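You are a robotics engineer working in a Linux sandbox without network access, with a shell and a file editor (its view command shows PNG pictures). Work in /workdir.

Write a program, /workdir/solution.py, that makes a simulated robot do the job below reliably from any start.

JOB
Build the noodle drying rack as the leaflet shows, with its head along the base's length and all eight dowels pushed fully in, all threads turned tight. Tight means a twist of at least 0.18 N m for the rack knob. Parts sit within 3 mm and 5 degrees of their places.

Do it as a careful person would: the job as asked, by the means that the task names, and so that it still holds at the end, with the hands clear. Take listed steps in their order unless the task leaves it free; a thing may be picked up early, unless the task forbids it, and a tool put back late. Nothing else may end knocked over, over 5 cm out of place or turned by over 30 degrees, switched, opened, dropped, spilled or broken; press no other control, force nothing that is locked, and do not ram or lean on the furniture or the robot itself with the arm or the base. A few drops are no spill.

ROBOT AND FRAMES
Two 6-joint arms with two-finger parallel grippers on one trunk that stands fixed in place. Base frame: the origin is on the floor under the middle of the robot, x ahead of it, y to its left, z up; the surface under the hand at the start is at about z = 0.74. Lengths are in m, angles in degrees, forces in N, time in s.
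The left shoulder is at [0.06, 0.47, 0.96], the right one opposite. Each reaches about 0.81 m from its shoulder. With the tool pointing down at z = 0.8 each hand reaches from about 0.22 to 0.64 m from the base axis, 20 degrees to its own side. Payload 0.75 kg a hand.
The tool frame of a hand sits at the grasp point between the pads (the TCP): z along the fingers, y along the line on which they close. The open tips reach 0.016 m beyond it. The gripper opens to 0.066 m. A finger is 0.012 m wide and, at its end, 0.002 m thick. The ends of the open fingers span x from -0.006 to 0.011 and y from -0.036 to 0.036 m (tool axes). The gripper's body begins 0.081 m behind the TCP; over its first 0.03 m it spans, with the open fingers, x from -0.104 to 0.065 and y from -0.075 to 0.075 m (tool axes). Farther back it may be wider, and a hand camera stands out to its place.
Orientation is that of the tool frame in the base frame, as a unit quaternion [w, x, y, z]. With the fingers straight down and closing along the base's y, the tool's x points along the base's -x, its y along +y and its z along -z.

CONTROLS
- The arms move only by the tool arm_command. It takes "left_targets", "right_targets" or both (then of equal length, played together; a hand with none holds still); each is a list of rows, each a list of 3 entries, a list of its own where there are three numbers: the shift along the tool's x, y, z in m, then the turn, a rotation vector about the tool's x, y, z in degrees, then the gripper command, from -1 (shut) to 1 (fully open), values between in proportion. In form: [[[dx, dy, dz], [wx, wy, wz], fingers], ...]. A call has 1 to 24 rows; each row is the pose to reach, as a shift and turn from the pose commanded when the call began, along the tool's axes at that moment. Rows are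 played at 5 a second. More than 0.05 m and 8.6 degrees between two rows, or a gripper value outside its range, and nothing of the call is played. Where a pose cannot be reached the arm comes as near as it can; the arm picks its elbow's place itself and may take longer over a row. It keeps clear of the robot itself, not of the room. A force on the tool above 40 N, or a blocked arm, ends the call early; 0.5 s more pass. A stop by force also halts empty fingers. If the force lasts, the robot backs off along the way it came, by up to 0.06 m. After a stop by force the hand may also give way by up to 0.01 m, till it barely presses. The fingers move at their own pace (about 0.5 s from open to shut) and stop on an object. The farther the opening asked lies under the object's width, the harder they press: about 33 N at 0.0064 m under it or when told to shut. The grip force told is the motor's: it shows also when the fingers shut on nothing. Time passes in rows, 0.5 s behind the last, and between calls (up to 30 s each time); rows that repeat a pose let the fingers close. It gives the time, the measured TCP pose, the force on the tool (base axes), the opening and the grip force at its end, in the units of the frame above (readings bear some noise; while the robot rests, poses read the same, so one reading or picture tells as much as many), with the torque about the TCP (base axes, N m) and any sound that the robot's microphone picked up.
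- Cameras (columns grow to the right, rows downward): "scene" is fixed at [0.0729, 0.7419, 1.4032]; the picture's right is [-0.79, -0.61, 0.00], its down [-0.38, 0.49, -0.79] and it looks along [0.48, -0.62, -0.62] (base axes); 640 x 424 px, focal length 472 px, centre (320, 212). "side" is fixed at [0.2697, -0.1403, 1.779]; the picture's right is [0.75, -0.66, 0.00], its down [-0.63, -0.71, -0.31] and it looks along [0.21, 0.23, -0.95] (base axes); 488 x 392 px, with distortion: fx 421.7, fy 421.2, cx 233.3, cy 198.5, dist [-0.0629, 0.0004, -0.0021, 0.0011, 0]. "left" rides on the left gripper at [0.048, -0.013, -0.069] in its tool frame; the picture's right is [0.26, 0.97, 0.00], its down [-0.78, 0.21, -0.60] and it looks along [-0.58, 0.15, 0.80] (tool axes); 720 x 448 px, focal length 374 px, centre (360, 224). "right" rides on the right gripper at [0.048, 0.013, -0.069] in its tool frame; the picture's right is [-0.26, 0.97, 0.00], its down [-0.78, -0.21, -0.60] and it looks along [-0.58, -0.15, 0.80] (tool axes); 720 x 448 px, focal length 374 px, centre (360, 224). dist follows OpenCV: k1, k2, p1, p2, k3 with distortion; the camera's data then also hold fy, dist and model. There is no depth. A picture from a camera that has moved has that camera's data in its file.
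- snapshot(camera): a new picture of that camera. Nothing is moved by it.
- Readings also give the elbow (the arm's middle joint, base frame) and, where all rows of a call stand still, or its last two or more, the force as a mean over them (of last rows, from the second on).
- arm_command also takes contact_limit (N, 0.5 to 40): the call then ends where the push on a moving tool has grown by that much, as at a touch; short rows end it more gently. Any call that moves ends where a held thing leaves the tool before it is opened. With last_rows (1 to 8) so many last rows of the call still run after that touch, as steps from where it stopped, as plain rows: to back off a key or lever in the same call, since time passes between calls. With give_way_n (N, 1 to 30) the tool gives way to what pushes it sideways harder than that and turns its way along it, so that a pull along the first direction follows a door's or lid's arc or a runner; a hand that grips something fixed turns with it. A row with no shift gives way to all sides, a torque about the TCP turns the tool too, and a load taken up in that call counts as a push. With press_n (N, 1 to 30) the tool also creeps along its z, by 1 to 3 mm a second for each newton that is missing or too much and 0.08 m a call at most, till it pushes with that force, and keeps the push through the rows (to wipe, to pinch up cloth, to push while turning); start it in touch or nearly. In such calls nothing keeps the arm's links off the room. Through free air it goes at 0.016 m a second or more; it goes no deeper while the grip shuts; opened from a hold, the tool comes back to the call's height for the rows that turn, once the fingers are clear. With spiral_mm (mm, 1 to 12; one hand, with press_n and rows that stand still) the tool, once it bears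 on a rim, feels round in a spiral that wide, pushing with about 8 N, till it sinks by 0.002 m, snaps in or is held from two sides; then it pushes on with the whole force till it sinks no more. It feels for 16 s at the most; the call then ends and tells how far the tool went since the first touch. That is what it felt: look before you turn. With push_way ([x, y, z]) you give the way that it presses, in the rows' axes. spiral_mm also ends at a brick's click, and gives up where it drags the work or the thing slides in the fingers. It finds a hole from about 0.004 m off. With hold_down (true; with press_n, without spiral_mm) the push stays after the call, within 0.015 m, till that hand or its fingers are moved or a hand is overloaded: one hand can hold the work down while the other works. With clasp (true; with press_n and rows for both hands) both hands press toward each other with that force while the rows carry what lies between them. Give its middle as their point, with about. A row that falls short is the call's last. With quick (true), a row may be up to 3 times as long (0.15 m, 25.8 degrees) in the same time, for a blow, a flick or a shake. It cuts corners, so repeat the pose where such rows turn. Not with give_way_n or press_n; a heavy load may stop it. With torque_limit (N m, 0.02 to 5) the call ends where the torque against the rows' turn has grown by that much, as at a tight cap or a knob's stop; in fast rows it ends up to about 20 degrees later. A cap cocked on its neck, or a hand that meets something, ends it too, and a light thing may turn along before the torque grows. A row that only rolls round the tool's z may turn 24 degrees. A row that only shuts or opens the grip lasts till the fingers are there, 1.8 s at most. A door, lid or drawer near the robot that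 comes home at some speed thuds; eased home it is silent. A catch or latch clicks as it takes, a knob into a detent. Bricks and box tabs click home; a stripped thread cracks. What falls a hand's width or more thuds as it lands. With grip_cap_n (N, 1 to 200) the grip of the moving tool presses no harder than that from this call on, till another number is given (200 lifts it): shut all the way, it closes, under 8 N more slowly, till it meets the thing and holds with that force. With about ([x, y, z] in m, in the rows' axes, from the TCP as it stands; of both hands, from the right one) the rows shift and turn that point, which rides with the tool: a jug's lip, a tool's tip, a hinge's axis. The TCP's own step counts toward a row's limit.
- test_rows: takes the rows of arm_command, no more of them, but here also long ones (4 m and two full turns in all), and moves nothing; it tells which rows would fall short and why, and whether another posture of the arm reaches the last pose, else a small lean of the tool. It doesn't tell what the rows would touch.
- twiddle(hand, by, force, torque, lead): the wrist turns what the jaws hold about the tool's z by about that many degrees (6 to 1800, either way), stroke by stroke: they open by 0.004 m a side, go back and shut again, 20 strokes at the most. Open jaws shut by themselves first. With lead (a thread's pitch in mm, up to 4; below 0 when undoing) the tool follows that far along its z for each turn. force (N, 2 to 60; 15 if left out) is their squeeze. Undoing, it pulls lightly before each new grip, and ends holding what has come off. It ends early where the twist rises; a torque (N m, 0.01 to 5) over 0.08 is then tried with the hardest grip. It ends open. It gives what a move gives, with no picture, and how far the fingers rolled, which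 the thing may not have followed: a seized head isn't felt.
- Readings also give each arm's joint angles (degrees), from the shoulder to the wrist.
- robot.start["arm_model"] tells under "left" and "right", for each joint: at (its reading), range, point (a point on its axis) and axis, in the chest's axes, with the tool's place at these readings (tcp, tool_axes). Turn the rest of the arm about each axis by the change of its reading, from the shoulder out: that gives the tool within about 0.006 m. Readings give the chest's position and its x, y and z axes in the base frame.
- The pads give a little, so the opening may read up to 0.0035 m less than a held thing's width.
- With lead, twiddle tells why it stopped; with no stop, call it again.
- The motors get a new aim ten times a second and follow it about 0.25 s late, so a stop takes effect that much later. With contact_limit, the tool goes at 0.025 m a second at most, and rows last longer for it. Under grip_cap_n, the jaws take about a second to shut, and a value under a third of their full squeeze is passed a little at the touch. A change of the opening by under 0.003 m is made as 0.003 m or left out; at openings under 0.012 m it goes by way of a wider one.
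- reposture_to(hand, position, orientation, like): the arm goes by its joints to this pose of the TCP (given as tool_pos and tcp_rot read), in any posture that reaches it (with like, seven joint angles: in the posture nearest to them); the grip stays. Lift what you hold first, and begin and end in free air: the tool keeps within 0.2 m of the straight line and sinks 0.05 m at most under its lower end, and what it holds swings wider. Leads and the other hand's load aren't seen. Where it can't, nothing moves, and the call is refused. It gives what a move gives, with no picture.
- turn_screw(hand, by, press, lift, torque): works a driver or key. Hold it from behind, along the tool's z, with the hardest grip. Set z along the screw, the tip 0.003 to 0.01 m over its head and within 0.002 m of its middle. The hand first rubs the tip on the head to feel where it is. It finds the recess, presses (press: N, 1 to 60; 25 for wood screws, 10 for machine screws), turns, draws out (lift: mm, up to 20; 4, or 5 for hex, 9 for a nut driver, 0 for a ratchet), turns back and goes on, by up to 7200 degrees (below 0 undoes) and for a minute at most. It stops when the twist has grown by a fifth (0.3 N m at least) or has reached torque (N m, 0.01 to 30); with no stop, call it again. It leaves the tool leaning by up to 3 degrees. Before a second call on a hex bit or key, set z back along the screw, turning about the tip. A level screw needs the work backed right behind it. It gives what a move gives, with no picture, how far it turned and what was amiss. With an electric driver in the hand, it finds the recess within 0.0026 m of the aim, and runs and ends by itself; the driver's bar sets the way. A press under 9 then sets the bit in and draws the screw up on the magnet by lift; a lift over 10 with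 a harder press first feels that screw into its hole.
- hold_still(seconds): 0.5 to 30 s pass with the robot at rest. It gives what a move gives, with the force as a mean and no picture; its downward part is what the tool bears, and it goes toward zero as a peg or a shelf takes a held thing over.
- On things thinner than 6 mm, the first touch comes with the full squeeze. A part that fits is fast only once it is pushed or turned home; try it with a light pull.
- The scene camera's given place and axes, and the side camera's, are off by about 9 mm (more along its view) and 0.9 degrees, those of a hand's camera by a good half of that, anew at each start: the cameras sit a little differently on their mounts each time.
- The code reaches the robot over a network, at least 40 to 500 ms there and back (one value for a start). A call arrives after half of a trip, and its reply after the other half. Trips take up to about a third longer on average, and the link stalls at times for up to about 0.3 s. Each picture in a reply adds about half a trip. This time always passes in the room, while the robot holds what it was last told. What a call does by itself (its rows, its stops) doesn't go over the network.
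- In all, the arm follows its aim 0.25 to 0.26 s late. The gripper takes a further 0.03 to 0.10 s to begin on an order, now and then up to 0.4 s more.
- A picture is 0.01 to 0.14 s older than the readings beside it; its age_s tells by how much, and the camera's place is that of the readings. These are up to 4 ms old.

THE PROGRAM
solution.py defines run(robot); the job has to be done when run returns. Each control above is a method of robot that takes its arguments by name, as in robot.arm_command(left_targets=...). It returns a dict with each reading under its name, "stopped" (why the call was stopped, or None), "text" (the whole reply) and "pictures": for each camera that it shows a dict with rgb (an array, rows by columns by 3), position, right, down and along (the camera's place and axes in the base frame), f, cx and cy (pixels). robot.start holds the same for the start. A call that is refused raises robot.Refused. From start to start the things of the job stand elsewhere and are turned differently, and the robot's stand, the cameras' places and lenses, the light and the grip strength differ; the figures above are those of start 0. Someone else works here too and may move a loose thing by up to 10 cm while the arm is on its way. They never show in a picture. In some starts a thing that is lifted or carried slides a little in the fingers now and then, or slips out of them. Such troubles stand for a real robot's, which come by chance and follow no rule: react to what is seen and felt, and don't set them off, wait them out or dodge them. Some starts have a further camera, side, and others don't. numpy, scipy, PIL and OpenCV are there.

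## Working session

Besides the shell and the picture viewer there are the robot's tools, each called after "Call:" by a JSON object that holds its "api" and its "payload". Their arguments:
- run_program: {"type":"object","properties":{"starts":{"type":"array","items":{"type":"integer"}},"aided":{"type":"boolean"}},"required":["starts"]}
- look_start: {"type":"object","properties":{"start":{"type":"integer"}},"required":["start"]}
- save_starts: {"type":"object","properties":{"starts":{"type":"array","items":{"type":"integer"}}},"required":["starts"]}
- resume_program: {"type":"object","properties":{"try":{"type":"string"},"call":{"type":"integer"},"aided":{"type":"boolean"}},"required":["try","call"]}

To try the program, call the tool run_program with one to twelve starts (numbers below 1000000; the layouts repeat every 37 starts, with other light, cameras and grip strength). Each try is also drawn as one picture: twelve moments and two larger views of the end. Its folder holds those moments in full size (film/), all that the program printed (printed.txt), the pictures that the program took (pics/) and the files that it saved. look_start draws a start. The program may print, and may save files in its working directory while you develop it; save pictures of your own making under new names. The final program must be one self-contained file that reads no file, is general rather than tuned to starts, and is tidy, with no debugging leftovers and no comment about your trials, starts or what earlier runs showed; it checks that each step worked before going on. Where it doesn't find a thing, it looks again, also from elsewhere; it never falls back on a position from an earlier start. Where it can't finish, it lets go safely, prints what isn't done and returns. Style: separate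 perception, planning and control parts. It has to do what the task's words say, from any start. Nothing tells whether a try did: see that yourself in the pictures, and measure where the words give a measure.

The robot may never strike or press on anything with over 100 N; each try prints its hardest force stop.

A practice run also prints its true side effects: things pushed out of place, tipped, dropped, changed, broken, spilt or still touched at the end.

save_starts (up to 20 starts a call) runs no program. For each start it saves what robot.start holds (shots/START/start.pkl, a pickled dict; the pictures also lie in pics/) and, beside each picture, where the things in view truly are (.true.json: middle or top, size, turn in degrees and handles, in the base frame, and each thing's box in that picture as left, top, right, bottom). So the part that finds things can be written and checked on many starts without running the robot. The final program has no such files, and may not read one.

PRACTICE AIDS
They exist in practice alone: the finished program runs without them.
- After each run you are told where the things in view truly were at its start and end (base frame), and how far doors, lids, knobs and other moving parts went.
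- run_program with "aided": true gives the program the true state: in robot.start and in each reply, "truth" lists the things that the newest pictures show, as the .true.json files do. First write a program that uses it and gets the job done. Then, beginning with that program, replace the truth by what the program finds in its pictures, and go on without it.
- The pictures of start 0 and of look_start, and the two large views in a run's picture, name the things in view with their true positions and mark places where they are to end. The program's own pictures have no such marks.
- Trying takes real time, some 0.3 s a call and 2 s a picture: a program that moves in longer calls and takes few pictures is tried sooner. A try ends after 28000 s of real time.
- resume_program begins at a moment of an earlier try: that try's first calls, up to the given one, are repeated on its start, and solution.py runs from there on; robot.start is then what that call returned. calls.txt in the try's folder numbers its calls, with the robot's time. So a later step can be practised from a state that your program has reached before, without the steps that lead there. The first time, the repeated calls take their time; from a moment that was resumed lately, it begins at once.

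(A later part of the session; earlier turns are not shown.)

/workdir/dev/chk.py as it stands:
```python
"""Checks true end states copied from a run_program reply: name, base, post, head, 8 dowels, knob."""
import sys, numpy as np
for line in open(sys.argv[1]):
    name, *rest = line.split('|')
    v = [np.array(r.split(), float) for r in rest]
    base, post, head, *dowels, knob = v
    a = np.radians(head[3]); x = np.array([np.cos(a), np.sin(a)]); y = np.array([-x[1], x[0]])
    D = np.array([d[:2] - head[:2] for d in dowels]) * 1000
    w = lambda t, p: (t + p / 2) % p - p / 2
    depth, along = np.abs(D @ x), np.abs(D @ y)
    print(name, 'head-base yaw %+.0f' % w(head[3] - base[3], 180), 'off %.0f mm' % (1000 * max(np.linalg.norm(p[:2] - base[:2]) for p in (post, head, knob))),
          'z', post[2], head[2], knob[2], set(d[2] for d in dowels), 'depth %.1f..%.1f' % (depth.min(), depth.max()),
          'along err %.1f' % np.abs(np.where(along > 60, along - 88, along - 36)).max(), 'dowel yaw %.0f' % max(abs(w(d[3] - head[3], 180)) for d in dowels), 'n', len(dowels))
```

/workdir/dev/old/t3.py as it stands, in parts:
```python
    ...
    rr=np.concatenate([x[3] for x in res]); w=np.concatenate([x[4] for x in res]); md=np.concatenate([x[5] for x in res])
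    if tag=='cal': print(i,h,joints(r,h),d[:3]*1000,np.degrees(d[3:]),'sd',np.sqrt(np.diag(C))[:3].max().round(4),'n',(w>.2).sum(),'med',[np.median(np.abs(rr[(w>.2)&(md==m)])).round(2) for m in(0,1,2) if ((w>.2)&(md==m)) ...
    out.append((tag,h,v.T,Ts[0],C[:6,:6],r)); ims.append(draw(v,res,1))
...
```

Call:
{"api": "run_program", "payload": {"starts": [125,126,127,128,129,130,131,132,133,134,135,156]}}

```text
start 125: the program ran to its end; ended at 1696 s after 715 calls; force stops 0; side effects: none; picture: runs/058_start125/film.png
truly, at the start (base frame, m): rack base middle [0.484, 0.012, 0.757], turned -69.0 degrees; rack post middle [0.351, 0.256, 0.755], turned 86.0 degrees; rack head middle [0.419, -0.287, 0.755], turned -179.0 degrees; dowel middle [0.467, 0.345, 0.764], turned -96.0 degrees; dowel middle [0.505, 0.34, 0.764], turned -96.0 degrees; dowel middle [0.542, 0.336, 0.764], turned -96.0 degrees; dowel middle [0.58, 0.332, 0.764], turned -96.0 degrees; dowel middle [0.549, -0.259, 0.764], turned -95.0 degrees; dowel middle [0.589, -0.262, 0.764], turned -95.0 degrees; dowel middle [0.626, -0.266, 0.764], turned -95.0 degrees; dowel middle [0.664, -0.27, 0.764], turned -95.0 degrees; rack knob middle [0.576, 0.167, 0.753], turned -94.0 degrees; dowel rest middle [0.523, 0.338, 0.751], turned -96.0 degrees; dowel rest middle [0.607, -0.264, 0.751], turned -95.0 degrees
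truly, at the end (base frame, m): rack base middle [0.383, -0.069, 0.757], turned -84.0 degrees; rack post middle [0.383, -0.069, 0.865], turned -84.0 degrees; rack head middle [0.383, -0.068, 0.955], turned 95.0 degrees; dowel middle [0.463, 0.022, 0.953], turned -85.0 degrees; dowel middle [0.41, 0.017, 0.953], turned -84.0 degrees; dowel middle [0.288, 0.006, 0.953], turned -85.0 degrees; dowel middle [0.34, 0.011, 0.953], turned -85.0 degrees; dowel middle [0.304, -0.159, 0.953], turned -84.0 degrees; dowel middle [0.357, -0.154, 0.953], turned -83.0 degrees; dowel middle [0.479, -0.143, 0.953], turned -84.0 degrees; dowel middle [0.428, -0.148, 0.953], turned -83.0 degrees; rack knob middle [0.383, -0.069, 0.983], turned -165.0 degrees; dowel rest middle [0.521, 0.339, 0.751], turned -96.0 degrees
The rack is built.

start 126: the program ran to its end; ended at 2093 s after 864 calls; force stops 0; side effects: none; picture: runs/058_start126/film.png
truly, at the start (base frame, m): rack base middle [0.575, 0.033, 0.757], turned 40.0 degrees; rack post middle [0.392, 0.314, 0.755], turned 78.0 degrees; rack head middle [0.415, -0.247, 0.755], turned -11.0 degrees; dowel middle [0.56, 0.332, 0.764], turned -73.0 degrees; dowel middle [0.596, 0.344, 0.764], turned -73.0 degrees; dowel middle [0.632, 0.355, 0.764], turned -73.0 degrees; dowel middle [0.668, 0.366, 0.764], turned -73.0 degrees; dowel middle [0.561, -0.244, 0.764], turned -120.0 degrees; dowel middle [0.595, -0.264, 0.764], turned -120.0 degrees; dowel middle [0.628, -0.283, 0.764], turned -120.0 degrees; dowel middle [0.661, -0.302, 0.764], turned -120.0 degrees; rack knob middle [0.401, 0.137, 0.753], turned 20.0 degrees; dowel rest middle [0.611, -0.273, 0.751], turned -120.0 degrees
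truly, at the end (base frame, m): rack base middle [0.435, -0.106, 0.757], turned 96.0 degrees; rack post middle [0.435, -0.106, 0.865], turned 6.0 degrees; rack head middle [0.435, -0.106, 0.955], turned -85.0 degrees; dowel middle [0.462, -0.02, 0.953], turned -83.0 degrees; dowel middle [0.393, -0.026, 0.953], turned -86.0 degrees; dowel middle [0.341, -0.031, 0.953], turned -85.0 degrees; dowel middle [0.517, -0.015, 0.953], turned -86.0 degrees; dowel middle [0.532, -0.18, 0.953], turned -84.0 degrees; dowel middle [0.479, -0.185, 0.953], turned -85.0 degrees; dowel middle [0.356, -0.197, 0.953], turned -84.0 degrees; dowel middle [0.408, -0.192, 0.953], turned -84.0 degrees; rack knob middle [0.435, -0.106, 0.983], turned -65.0 degrees
the base within reach: a move was stopped: stopped in row 8 (right hand): the held thing left the tool; the commanded pose is now the measured one
dowel 3 into the left side: the dowel did not go into its hole
dowel 4 into the left side: the dowel did not go into its hole
dowel 4 into the left side: the dowel did not go into its hole
The rack is built.

start 127: the program ran to its end; ended at 1522 s after 707 calls; force stops 0; side effects: none; picture: runs/058_start127/film.png
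truly, at the start (base frame, m): rack base middle [0.468, -0.063, 0.757], turned -38.0 degrees; rack post middle [0.322, 0.243, 0.755], turned 86.0 degrees; rack head middle [0.387, -0.331, 0.755], turned -159.0 degrees; dowel middle [0.56, 0.235, 0.764], turned -68.0 degrees; dowel middle [0.595, 0.25, 0.764], turned -68.0 degrees; dowel middle [0.63, 0.264, 0.764], turned -68.0 degrees; dowel middle [0.665, 0.278, 0.764], turned -68.0 degrees; dowel middle [0.522, -0.354, 0.764], turned -88.0 degrees; dowel middle [0.562, -0.353, 0.764], turned -88.0 degrees; dowel middle [0.6, -0.352, 0.764], turned -88.0 degrees; dowel middle [0.638, -0.351, 0.764], turned -88.0 degrees; rack knob middle [0.395, 0.114, 0.753], turned -120.0 degrees; dowel rest middle [0.612, 0.256, 0.751], turned -68.0 degrees; dowel rest middle [0.58, -0.353, 0.751], turned -88.0 degrees
truly, at the end (base frame, m): rack base middle [0.418, -0.095, 0.757], turned -71.0 degrees; rack post middle [0.418, -0.095, 0.865], turned -71.0 degrees; rack head middle [0.418, -0.095, 0.955], turned 109.0 degrees; dowel middle [0.309, -0.044, 0.953], turned -72.0 degrees; dowel middle [0.355, -0.028, 0.953], turned -70.0 degrees; dowel middle [0.424, -0.005, 0.953], turned -70.0 degrees; dowel middle [0.475, 0.013, 0.953], turned -72.0 degrees; dowel middle [0.361, -0.202, 0.953], turned -71.0 degrees; dowel middle [0.48, -0.161, 0.953], turned -70.0 degrees; dowel middle [0.527, -0.145, 0.953], turned -72.0 degrees; dowel middle [0.412, -0.184, 0.953], turned -70.0 degrees; rack knob middle [0.418, -0.095, 0.983], turned -86.0 degrees
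dowel 3 into the left side: the dowel did not go into its hole
The rack is built.

start 128: the program ran to its end; ended at 1587 s after 724 calls; force stops 0; side effects: none; picture: runs/058_start128/film.png
truly, at the start (base frame, m): rack base middle [0.49, -0.049, 0.757], turned 6.0 degrees; rack post middle [0.357, 0.215, 0.755], turned 96.0 degrees; rack head middle [0.348, -0.332, 0.755], turned -9.0 degrees; dowel middle [0.446, 0.155, 0.764], turned -60.0 degrees; dowel middle [0.479, 0.175, 0.764], turned -60.0 degrees; dowel middle [0.512, 0.194, 0.764], turned -60.0 degrees; dowel middle [0.545, 0.213, 0.764], turned -60.0 degrees; dowel middle [0.46, -0.374, 0.764], turned -58.0 degrees; dowel middle [0.494, -0.353, 0.764], turned -58.0 degrees; dowel middle [0.526, -0.333, 0.764], turned -58.0 degrees; dowel middle [0.559, -0.313, 0.764], turned -58.0 degrees; rack knob middle [0.328, -0.162, 0.753], turned 27.0 degrees; dowel rest middle [0.495, 0.184, 0.751], turned -60.0 degrees; dowel rest middle [0.509, -0.344, 0.751], turned -58.0 degrees
truly, at the end (base frame, m): rack base middle [0.347, -0.068, 0.757], turned 79.0 degrees; rack post middle [0.347, -0.068, 0.865], turned -11.0 degrees; rack head middle [0.347, -0.068, 0.955], turned -102.0 degrees; dowel middle [0.449, -0.004, 0.953], turned -100.0 degrees; dowel middle [0.401, 0.006, 0.953], turned -103.0 degrees; dowel middle [0.327, 0.021, 0.953], turned -100.0 degrees; dowel middle [0.278, 0.032, 0.953], turned -102.0 degrees; dowel middle [0.295, -0.142, 0.953], turned 78.0 degrees; dowel middle [0.244, -0.131, 0.953], turned 78.0 degrees; dowel middle [0.416, -0.167, 0.953], turned 78.0 degrees; dowel middle [0.367, -0.157, 0.953], turned 80.0 degrees; rack knob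 middle [0.347, -0.068, 0.983], turned -125.0 degrees; dowel rest middle [0.511, -0.343, 0.751], turned -58.0 degrees
looking over the table: the pictures of the base do not agree
The rack is built.

start 129: the program ran to its end; ended at 1518 s after 706 calls; force stops 0; side effects: none; picture: runs/058_start129/film.png
truly, at the start (base frame, m): rack base middle [0.516, -0.042, 0.757], turned -25.0 degrees; rack post middle [0.316, 0.199, 0.755], turned 93.0 degrees; rack head middle [0.33, -0.293, 0.755], turned -179.0 degrees; dowel middle [0.49, 0.227, 0.764], turned -102.0 degrees; dowel middle [0.528, 0.219, 0.764], turned -102.0 degrees; dowel middle [0.565, 0.211, 0.764], turned -102.0 degrees; dowel middle [0.602, 0.204, 0.764], turned -102.0 degrees; dowel middle [0.449, -0.327, 0.764], turned -97.0 degrees; dowel middle [0.488, -0.331, 0.764], turned -97.0 degrees; dowel middle [0.526, -0.336, 0.764], turned -97.0 degrees; dowel middle [0.564, -0.34, 0.764], turned -97.0 degrees; rack knob middle [0.341, 0.023, 0.753], turned -77.0 degrees; dowel rest middle [0.545, 0.215, 0.751], turned -102.0 degrees; dowel rest middle [0.506, -0.334, 0.751], turned -97.0 degrees
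truly, at the end (base frame, m): rack base middle [0.367, -0.118, 0.757], turned -67.0 degrees; rack post middle [0.367, -0.117, 0.865], turned -67.0 degrees; rack head middle [0.367, -0.117, 0.955], turned 113.0 degrees; dowel middle [0.302, -0.055, 0.953], turned -68.0 degrees; dowel middle [0.254, -0.075, 0.953], turned -68.0 degrees; dowel middle [0.367, -0.027, 0.953], turned -67.0 degrees; dowel middle [0.414, -0.007, 0.953], turned -65.0 degrees; dowel middle [0.48, -0.16, 0.953], turned -67.0 degrees; dowel middle [0.318, -0.228, 0.953], turned -68.0 degrees; dowel middle [0.433, -0.18, 0.953], turned -67.0 degrees; dowel middle [0.366, -0.208, 0.953], turned -67.0 degrees; rack knob middle [0.367, -0.117, 0.983], turned 116.0 degrees
the base within reach: a move was stopped: stopped in row 6 (right hand): the held thing left the tool; the commanded pose is now the measured one
The rack is built.

start 130: the program ran to its end; ended at 1438 s after 704 calls; force stops 0; side effects: none; picture: runs/058_start130/film.png
truly, at the start (base frame, m): rack base middle [0.496, 0.057, 0.757], turned 62.0 degrees; rack post middle [0.302, 0.274, 0.755], turned 88.0 degrees; rack head middle [0.341, -0.247, 0.755], turned -13.0 degrees; dowel middle [0.554, 0.287, 0.764], turned -73.0 degrees; dowel middle [0.591, 0.299, 0.764], turned -73.0 degrees; dowel middle [0.627, 0.31, 0.764], turned -73.0 degrees; dowel middle [0.663, 0.321, 0.764], turned -73.0 degrees; dowel middle [0.446, -0.331, 0.764], turned -67.0 degrees; dowel middle [0.483, -0.316, 0.764], turned -67.0 degrees; dowel middle [0.518, -0.301, 0.764], turned -67.0 degrees; dowel middle [0.553, -0.286, 0.764], turned -67.0 degrees; rack knob middle [0.538, -0.117, 0.753], turned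 63.0 degrees; dowel rest middle [0.5, -0.309, 0.751], turned -67.0 degrees; dowel rest middle [0.608, 0.304, 0.751], turned -73.0 degrees
truly, at the end (base frame, m): rack base middle [0.351, -0.071, 0.757], turned 93.0 degrees; rack post middle [0.351, -0.071, 0.865], turned 4.0 degrees; rack head middle [0.351, -0.071, 0.955], turned -86.0 degrees; dowel middle [0.433, 0.018, 0.953], turned -86.0 degrees; dowel middle [0.381, 0.014, 0.953], turned -86.0 degrees; dowel middle [0.308, 0.01, 0.953], turned -85.0 degrees; dowel middle [0.259, 0.007, 0.953], turned -88.0 degrees; dowel middle [0.392, -0.152, 0.953], turned 93.0 degrees; dowel middle [0.443, -0.149, 0.953], turned -87.0 degrees; dowel middle [0.27, -0.159, 0.953], turned 94.0 degrees; dowel middle [0.321, -0.156, 0.953], turned 94.0 degrees; rack knob middle [0.351, -0.071, 0.983], turned -146.0 degrees
The rack is built.

start 131: the program ran to its end; ended at 1452 s after 692 calls; force stops 0; side effects: none; picture: runs/058_start131/film.png
truly, at the start (base frame, m): rack base middle [0.539, -0.058, 0.757], turned 89.0 degrees; rack post middle [0.332, 0.211, 0.755], turned 96.0 degrees; rack head middle [0.36, -0.08, 0.755], turned 179.0 degrees; dowel middle [0.482, 0.207, 0.764], turned -82.0 degrees; dowel middle [0.52, 0.212, 0.764], turned -82.0 degrees; dowel middle [0.557, 0.217, 0.764], turned -82.0 degrees; dowel middle [0.595, 0.222, 0.764], turned -82.0 degrees; dowel middle [0.523, -0.366, 0.764], turned -63.0 degrees; dowel middle [0.558, -0.348, 0.764], turned -63.0 degrees; dowel middle [0.592, -0.331, 0.764], turned -63.0 degrees; dowel middle [0.626, -0.314, 0.764], turned -63.0 degrees; rack knob middle [0.434, -0.26, 0.753], turned -18.0 degrees; dowel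 rest middle [0.538, 0.215, 0.751], turned -82.0 degrees
truly, at the end (base frame, m): rack base middle [0.377, -0.113, 0.757], turned 110.0 degrees; rack post middle [0.377, -0.113, 0.865], turned -69.0 degrees; rack head middle [0.377, -0.113, 0.955], turned 110.0 degrees; dowel middle [0.429, -0.005, 0.953], turned -69.0 degrees; dowel middle [0.314, -0.048, 0.953], turned -69.0 degrees; dowel middle [0.381, -0.023, 0.953], turned -69.0 degrees; dowel middle [0.266, -0.066, 0.953], turned -70.0 degrees; dowel middle [0.324, -0.222, 0.953], turned 110.0 degrees; dowel middle [0.373, -0.203, 0.953], turned 111.0 degrees; dowel middle [0.438, -0.179, 0.953], turned 109.0 degrees; dowel middle [0.489, -0.16, 0.953], turned 110.0 degrees; rack knob middle [0.377, -0.113, 0.983], turned -1.0 degrees
the post into the base: the post seems to have been moved
The rack is built.

start 132: the program ran to its end; ended at 1798 s after 899 calls; force stops 0; side effects: none; picture: runs/058_start132/film.png
truly, at the start (base frame, m): rack base middle [0.495, 0.031, 0.757], turned 178.0 degrees; rack post middle [0.351, 0.243, 0.755], turned 91.0 degrees; rack head middle [0.361, -0.3, 0.755], turned 19.0 degrees; dowel middle [0.496, 0.266, 0.764], turned -83.0 degrees; dowel middle [0.534, 0.27, 0.764], turned -83.0 degrees; dowel middle [0.572, 0.275, 0.764], turned -83.0 degrees; dowel middle [0.609, 0.28, 0.764], turned -83.0 degrees; dowel middle [0.568, -0.297, 0.764], turned -89.0 degrees; dowel middle [0.608, -0.296, 0.764], turned -89.0 degrees; dowel middle [0.646, -0.295, 0.764], turned -89.0 degrees; dowel middle [0.684, -0.294, 0.764], turned -89.0 degrees; rack knob middle [0.35, -0.043, 0.753], turned -94.0 degrees; dowel rest middle [0.552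, 0.272, 0.751], turned -83.0 degrees
truly, at the end (base frame, m): rack base middle [0.412, -0.112, 0.757], turned 107.0 degrees; rack post middle [0.412, -0.112, 0.865], turned -73.0 degrees; rack head middle [0.412, -0.112, 0.955], turned 106.0 degrees; dowel middle [0.471, -0.008, 0.953], turned -72.0 degrees; dowel middle [0.355, -0.042, 0.953], turned -74.0 degrees; dowel middle [0.423, -0.022, 0.953], turned -74.0 degrees; dowel middle [0.305, -0.057, 0.953], turned -74.0 degrees; dowel middle [0.402, -0.201, 0.953], turned -73.0 degrees; dowel middle [0.472, -0.181, 0.953], turned -73.0 degrees; dowel middle [0.519, -0.167, 0.953], turned -74.0 degrees; dowel middle [0.353, -0.216, 0.953], turned -73.0 degrees; rack knob middle [0.412, -0.112, 0.983], turned -161.0 degrees
the head onto the post: a move was stopped: stopped in row 7 (right hand): the held thing left the tool; the commanded pose is now the measured one
dowel 1 into the left side: the dowel did not go into its hole
dowel 4 into the left side: the dowel did not go into its hole
dowel 4 into the left side: the dowel did not go into its hole
dowel 4 into the left side: the dowel did not go into its hole
dowel 4 into the left side: the dowel did not go into its hole
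The rack is built.

start 133: the program ran to its end; ended at 1390 s after 633 calls; force stops 0; side effects: none; picture: runs/058_start133/film.png
truly, at the start (base frame, m): rack base middle [0.428, -0.075, 0.757], turned 129.0 degrees; rack post middle [0.295, 0.235, 0.755], turned 96.0 degrees; rack head middle [0.322, -0.349, 0.755], turned 8.0 degrees; dowel middle [0.543, 0.268, 0.764], turned -114.0 degrees; dowel middle [0.577, 0.252, 0.764], turned -114.0 degrees; dowel middle [0.612, 0.237, 0.764], turned -114.0 degrees; dowel middle [0.647, 0.221, 0.764], turned -114.0 degrees; dowel middle [0.426, -0.359, 0.764], turned -107.0 degrees; dowel middle [0.463, -0.371, 0.764], turned -107.0 degrees; dowel middle [0.5, -0.382, 0.764], turned -107.0 degrees; dowel middle [0.536, -0.393, 0.764], turned -107.0 degrees; rack knob middle [0.37, 0.262, 0.753], turned 168.0 degrees; dowel rest middle [0.481, -0.376, 0.751], turned -107.0 degrees; dowel rest middle [0.594, 0.245, 0.751], turned -114.0 degrees; leaflet middle [0.787, -0.179, 0.873], turned -110.0 degrees
truly, at the end (base frame, m): rack base middle [0.37, -0.095, 0.757], turned 115.0 degrees; rack post middle [0.37, -0.095, 0.865], turned -65.0 degrees; rack head middle [0.37, -0.095, 0.955], turned -65.0 degrees; dowel middle [0.302, -0.035, 0.953], turned -65.0 degrees; dowel middle [0.368, -0.004, 0.953], turned 114.0 degrees; dowel middle [0.254, -0.058, 0.953], turned 116.0 degrees; dowel middle [0.416, 0.019, 0.953], turned 114.0 degrees; dowel middle [0.485, -0.133, 0.953], turned -65.0 degrees; dowel middle [0.439, -0.154, 0.953], turned -64.0 degrees; dowel middle [0.326, -0.208, 0.953], turned -64.0 degrees; dowel middle [0.372, -0.186, 0.953], turned -65.0 degrees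; rack knob middle [0.37, -0.095, 0.983], turned -173.0 degrees; dowel rest middle [0.483, -0.376, 0.751], turned -107.0 degrees
The rack is built.

start 134: the program ran to its end; ended at 1620 s after 689 calls; force stops 0; side effects: none; picture: runs/058_start134/film.png
truly, at the start (base frame, m): rack base middle [0.535, 0.04, 0.757], turned -14.0 degrees; rack post middle [0.329, 0.269, 0.755], turned 78.0 degrees; rack head middle [0.296, -0.265, 0.755], turned 7.0 degrees; dowel middle [0.469, 0.292, 0.764], turned -99.0 degrees; dowel middle [0.506, 0.286, 0.764], turned -99.0 degrees; dowel middle [0.544, 0.28, 0.764], turned -99.0 degrees; dowel middle [0.581, 0.274, 0.764], turned -99.0 degrees; dowel middle [0.475, -0.199, 0.764], turned -90.0 degrees; dowel middle [0.514, -0.199, 0.764], turned -90.0 degrees; dowel middle [0.552, -0.198, 0.764], turned -90.0 degrees; dowel middle [0.59, -0.198, 0.764], turned -90.0 degrees; rack knob middle [0.371, 0.095, 0.753], turned 120.0 degrees; dowel rest middle [0.524, 0.283, 0.751], turned -99.0 degrees; dowel rest middle [0.533, -0.199, 0.751], turned -90.0 degrees
truly, at the end (base frame, m): rack base middle [0.343, -0.04, 0.757], turned -95.0 degrees; rack post middle [0.343, -0.04, 0.865], turned -94.0 degrees; rack head middle [0.343, -0.04, 0.955], turned -94.0 degrees; dowel middle [0.436, 0.037, 0.953], turned -93.0 degrees; dowel middle [0.387, 0.04, 0.953], turned -95.0 degrees; dowel middle [0.262, 0.049, 0.953], turned -95.0 degrees; dowel middle [0.315, 0.045, 0.953], turned -95.0 degrees; dowel middle [0.424, -0.129, 0.953], turned -95.0 degrees; dowel middle [0.249, -0.117, 0.953], turned -94.0 degrees; dowel middle [0.372, -0.125, 0.953], turned -95.0 degrees; dowel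 middle [0.3, -0.12, 0.953], turned -95.0 degrees; rack knob middle [0.343, -0.04, 0.983], turned 41.0 degrees
the head onto the post: the post seems to have been moved
the knob onto the stud: the knob seems to have been moved
The rack is built.

start 135: the program ran to its end; ended at 1792 s after 794 calls; force stops 0; side effects: none; picture: runs/058_start135/film.png
truly, at the start (base frame, m): rack base middle [0.4, -0.033, 0.757], turned -6.0 degrees; rack post middle [0.312, 0.313, 0.755], turned 78.0 degrees; rack head middle [0.602, -0.03, 0.755], turned -169.0 degrees; dowel middle [0.469, 0.293, 0.764], turned -95.0 degrees; dowel middle [0.507, 0.29, 0.764], turned -95.0 degrees; dowel middle [0.545, 0.287, 0.764], turned -95.0 degrees; dowel middle [0.583, 0.284, 0.764], turned -95.0 degrees; dowel middle [0.307, -0.272, 0.764], turned -90.0 degrees; dowel middle [0.347, -0.272, 0.764], turned -90.0 degrees; dowel middle [0.385, -0.272, 0.764], turned -90.0 degrees; dowel middle [0.423, -0.272, 0.764], turned -90.0 degrees; rack knob middle [0.318, 0.145, 0.753], turned 125.0 degrees; dowel rest middle [0.525, 0.289, 0.751], turned -95.0 degrees; dowel rest middle [0.365, -0.272, 0.751], turned -90.0 degrees
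truly, at the end (base frame, m): rack base middle [0.36, -0.042, 0.757], turned -65.0 degrees; rack post middle [0.36, -0.042, 0.865], turned -154.0 degrees; rack head middle [0.36, -0.042, 0.955], turned 116.0 degrees; dowel middle [0.405, 0.071, 0.953], turned -65.0 degrees; dowel middle [0.292, 0.017, 0.953], turned -65.0 degrees; dowel middle [0.357, 0.048, 0.953], turned -65.0 degrees; dowel middle [0.246, -0.005, 0.953], turned -65.0 degrees; dowel middle [0.475, -0.08, 0.953], turned -65.0 degrees; dowel middle [0.316, -0.156, 0.953], turned -65.0 degrees; dowel middle [0.429, -0.101, 0.953], turned -64.0 degrees; dowel middle [0.364, -0.133, 0.953], turned -64.0 degrees; rack knob middle [0.36, -0.042, 0.983], turned 126.0 degrees; dowel rest middle [0.366, -0.271, 0.751], turned -90.0 degrees
dowel 1 into the left side: the dowel did not go into its hole
dowel 4 into the left side: the dowel did not go into its hole
dowel 1 into the right side: the dowel seems to have been moved
dowel 3 into the right side: the dowel seems to have been moved
The rack is built.

start 156: the program ran to its end; ended at 1498 s after 666 calls; force stops 0; side effects: none; picture: runs/058_start156/film.png
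truly, at the start (base frame, m): rack base middle [0.504, -0.038, 0.757], turned 50.0 degrees; rack post middle [0.295, 0.274, 0.755], turned 103.0 degrees; rack head middle [0.352, -0.376, 0.755], turned -14.0 degrees; dowel middle [0.579, 0.291, 0.764], turned -106.0 degrees; dowel middle [0.616, 0.281, 0.764], turned -106.0 degrees; dowel middle [0.652, 0.27, 0.764], turned -106.0 degrees; dowel middle [0.689, 0.26, 0.764], turned -106.0 degrees; dowel middle [0.475, -0.31, 0.764], turned -105.0 degrees; dowel middle [0.513, -0.32, 0.764], turned -105.0 degrees; dowel middle [0.549, -0.33, 0.764], turned -105.0 degrees; dowel middle [0.586, -0.34, 0.764], turned -105.0 degrees; rack knob middle [0.326, -0.202, 0.753], turned 63.0 degrees
truly, at the end (base frame, m): rack base middle [0.351, -0.05, 0.757], turned 84.0 degrees; rack post middle [0.351, -0.05, 0.865], turned -6.0 degrees; rack head middle [0.351, -0.05, 0.955], turned -97.0 degrees; dowel middle [0.274, 0.043, 0.953], turned -97.0 degrees; dowel middle [0.394, 0.029, 0.953], turned -95.0 degrees; dowel middle [0.326, 0.037, 0.953], turned -97.0 degrees; dowel middle [0.448, 0.023, 0.953], turned -97.0 degrees; dowel middle [0.305, -0.128, 0.953], turned -97.0 degrees; dowel middle [0.253, -0.122, 0.953], turned -97.0 degrees; dowel middle [0.377, -0.136, 0.953], turned -97.0 degrees; dowel middle [0.429, -0.142, 0.953], turned -97.0 degrees; rack knob middle [0.351, -0.05, 0.983], turned -61.0 degrees
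The rack is built.
```

```bash
cd /workdir/dev; cmp ../solution.py old/final_058.py && cmp ../solution.py ../runs/058_start132/solution.py && echo "solution.py = tested file"; cat > end058.txt <<'E'
125|.383 -.069 .757 -84|.383 -.069 .865 0|.383 -.068 .955 95|.463 .022 .953 -85|.41 .017 .953 -84|.288 .006 .953 -85|.34 .011 .953 -85|.304 -.159 .953 -84|.357 -.154 .953 -83|.479 -.143 .953 -84|.428 -.148 .953 -83|.383 -.069 .983 0
126|.435 -.106 .757 96|.435 -.106 .865 0|.435 -.106 .955 -85|.462 -.02 .953 -83|.393 -.026 .953 -86|.341 -.031 .953 -85|.517 -.015 .953 -86|.532 -.18 .953 -84|.479 -.185 .953 -85|.356 -.197 .953 -84|.408 -.192 .953 -84|.435 -.106 .983 0
127|.418 -.095 .757 -71|.418 -.095 .865 0|.418 -.095 .955 109|.309 -.044 .953 -72|.355 -.028 .953 -70|.424 -.005 .953 -70|.475 .013 .953 -72|.361 -.202 .953 -71|.48 -.161 .953 -70|.527 -.145 .953 -72|.412 -.184 .953 -70|.418 -.095 .983 0
128|.347 -.068 .757 79|.347 -.068 .865 0|.347 -.068 .955 -102|.449 -.004 .953 -100|.401 .006 .953 -103|.327 .021 .953 -100|.278 .032 .953 -102|.295 -.142 .953 78|.244 -.131 .953 78|.416 -.167 .953 78|.367 -.157 .953 80|.347 -.068 .983 0
129|.367 -.118 .757 -67|.367 -.117 .865 0|.367 -.117 .955 113|.302 -.055 .953 -68|.254 -.075 .953 -68|.367 -.027 .953 -67|.414 -.007 .953 -65|.48 -.16 .953 -67|.318 -.228 .953 -68|.433 -.18 .953 -67|.366 -.208 .953 -67|.367 -.117 .983 0
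130|.351 -.071 .757 93|.351 -.071 .865 0|.351 -.071 .955 -86|.433 .018 .953 -86|.381 .014 .953 -86|.308 .01 .953 -85|.259 .007 .953 -88|.392 -.152 .953 93|.443 -.149 .953 -87|.27 -.159 .953 94|.321 -.156 .953 94|.351 -.071 .983 0
131|.377 -.113 .757 110|.377 -.113 .865 0|.377 -.113 .955 110|.429 -.005 .953 -69|.314 -.048 .953 -69|.381 -.023 .953 -69|.266 -.066 .953 -70|.324 -.222 .953 110|.373 -.203 .953 111|.438 -.179 .953 109|.489 -.16 .953 110|.377 -.113 .983 0
132|.412 -.112 .757 107|.412 -.112 .865 0|.412 -.112 .955 106|.471 -.008 .953 -72|.355 -.042 .953 -74|.423 -.022 .953 -74|.305 -.057 .953 -74|.402 -.201 .953 -73|.472 -.181 .953 -73|.519 -.167 .953 -74|.353 -.216 .953 -73|.412 -.112 .983 0
133|.37 -.095 .757 115|.37 -.095 .865 0|.37 -.095 .955 -65|.302 -.035 .953 -65|.368 -.004 .953 114|.254 -.058 .953 116|.416 .019 .953 114|.485 -.133 .953 -65|.439 -.154 .953 -64|.326 -.208 .953 -64|.372 -.186 .953 -65|.37 -.095 .983 0
134|.343 -.04 .757 -95|.343 -.04 .865 0|.343 -.04 .955 -94|.436 .037 .953 -93|.387 .04 .953 -95|.262 .049 .953 -95|.315 .045 .953 -95|.424 -.129 .953 -95|.249 -.117 .953 -94|.372 -.125 .953 -95|.3 -.12 .953 -95|.343 -.04 .983 0
135|.36 -.042 .757 -65|.36 -.042 .865 0|.36 -.042 .955 116|.405 .071 .953 -65|.292 .017 .953 -65|.357 .048 .953 -65|.246 -.005 .953 -65|.475 -.08 .953 -65|.316 -.156 .953 -65|.429 -.101 .953 -64|.364 -.133 .953 -64|.36 -.042 .983 0
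156|.351 -.05 .757 84|.351 -.05 .865 0|.351 -.05 .955 -97|.274 .043 .953 -97|.394 .029 .953 -95|.326 .037 .953 -97|.448 .023 .953 -97|.305 -.128 .953 -97|.253 -.122 .953 -97|.377 -.136 .953 -97|.429 -.142 .953 -97|.351 -.05 .983 0
E
python chk.py end058.txt | sed 's/np.float64//'; grep -n "open(\|pickle\|truth\|np.load\|imread\|imwrite\|aided" ../solution.py; grep -in "trial\|start [0-9]\|earlier run\|debug" ../solution.py; head -22 ../solution.py
```

```text
solution.py = tested file
125 head-base yaw -1 off 1 mm z 0.865 0.955 0.983 {(0.953)} depth 82.0..83.8 along err 2.6 dowel yaw 2 n 8
126 head-base yaw -1 off 0 mm z 0.865 0.955 0.983 {(0.953)} depth 82.2..83.8 along err 2.2 dowel yaw 2 n 8
127 head-base yaw +0 off 0 mm z 0.865 0.955 0.983 {(0.953)} depth 82.2..83.9 along err 1.8 dowel yaw 1 n 8
128 head-base yaw -1 off 0 mm z 0.865 0.955 0.983 {(0.953)} depth 82.5..83.8 along err 2.1 dowel yaw 2 n 8
129 head-base yaw +0 off 1 mm z 0.865 0.955 0.983 {(0.953)} depth 82.5..83.8 along err 1.8 dowel yaw 2 n 8
130 head-base yaw +1 off 0 mm z 0.865 0.955 0.983 {(0.953)} depth 82.1..84.2 along err 1.7 dowel yaw 2 n 8
131 head-base yaw +0 off 0 mm z 0.865 0.955 0.983 {(0.953)} depth 82.1..84.3 along err 2.2 dowel yaw 1 n 8
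132 head-base yaw -1 off 0 mm z 0.865 0.955 0.983 {(0.953)} depth 82.4..83.7 along err 2.7 dowel yaw 2 n 8
133 head-base yaw +0 off 0 mm z 0.865 0.955 0.983 {(0.953)} depth 82.6..83.9 along err 1.9 dowel yaw 1 n 8
134 head-base yaw +1 off 0 mm z 0.865 0.955 0.983 {(0.953)} depth 82.8..83.4 along err 2.3 dowel yaw 1 n 8
135 head-base yaw +1 off 0 mm z 0.865 0.955 0.983 {(0.953)} depth 81.8..84.6 along err 2.0 dowel yaw 1 n 8
156 head-base yaw -1 off 0 mm z 0.865 0.955 0.983 {(0.953)} depth 81.8..84.3 along err 2.9 dowel yaw 2 n 8
"""Builds the noodle drying rack: post into base, head onto post, knob, eight dowels.

Lengths are in metres and angles in degrees; a pose is a 4 x 4 matrix in the robot's base frame.
The parts of the program: geometry, models, perception, planning, control and the job itself.
"""
from collections import namedtuple
from contextlib import contextmanager, suppress
from copy import copy
from itertools import product

import cv2
import numpy as np
from scipy.optimize import least_squares, linear_sum_assignment
from scipy.sparse.csgraph import dijkstra
from scipy.spatial import ConvexHull
from scipy.spatial.transform import Rotation

# ================================================================================ geometry

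EX, EY, EZ = np.eye(3)
TABLE_Z = 0.74
```

View /workdir/runs/058_start132/film.png

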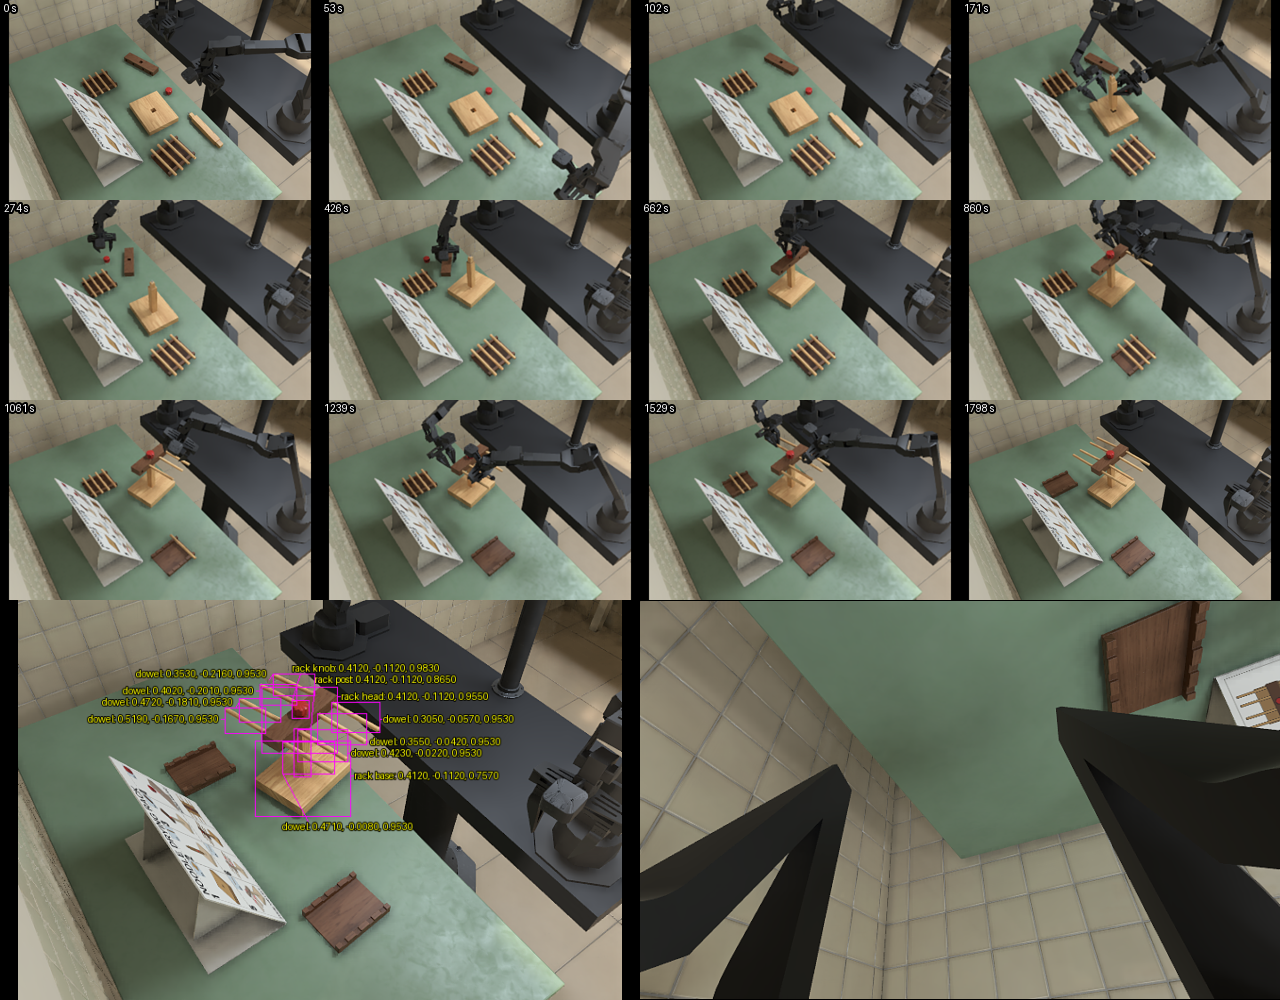

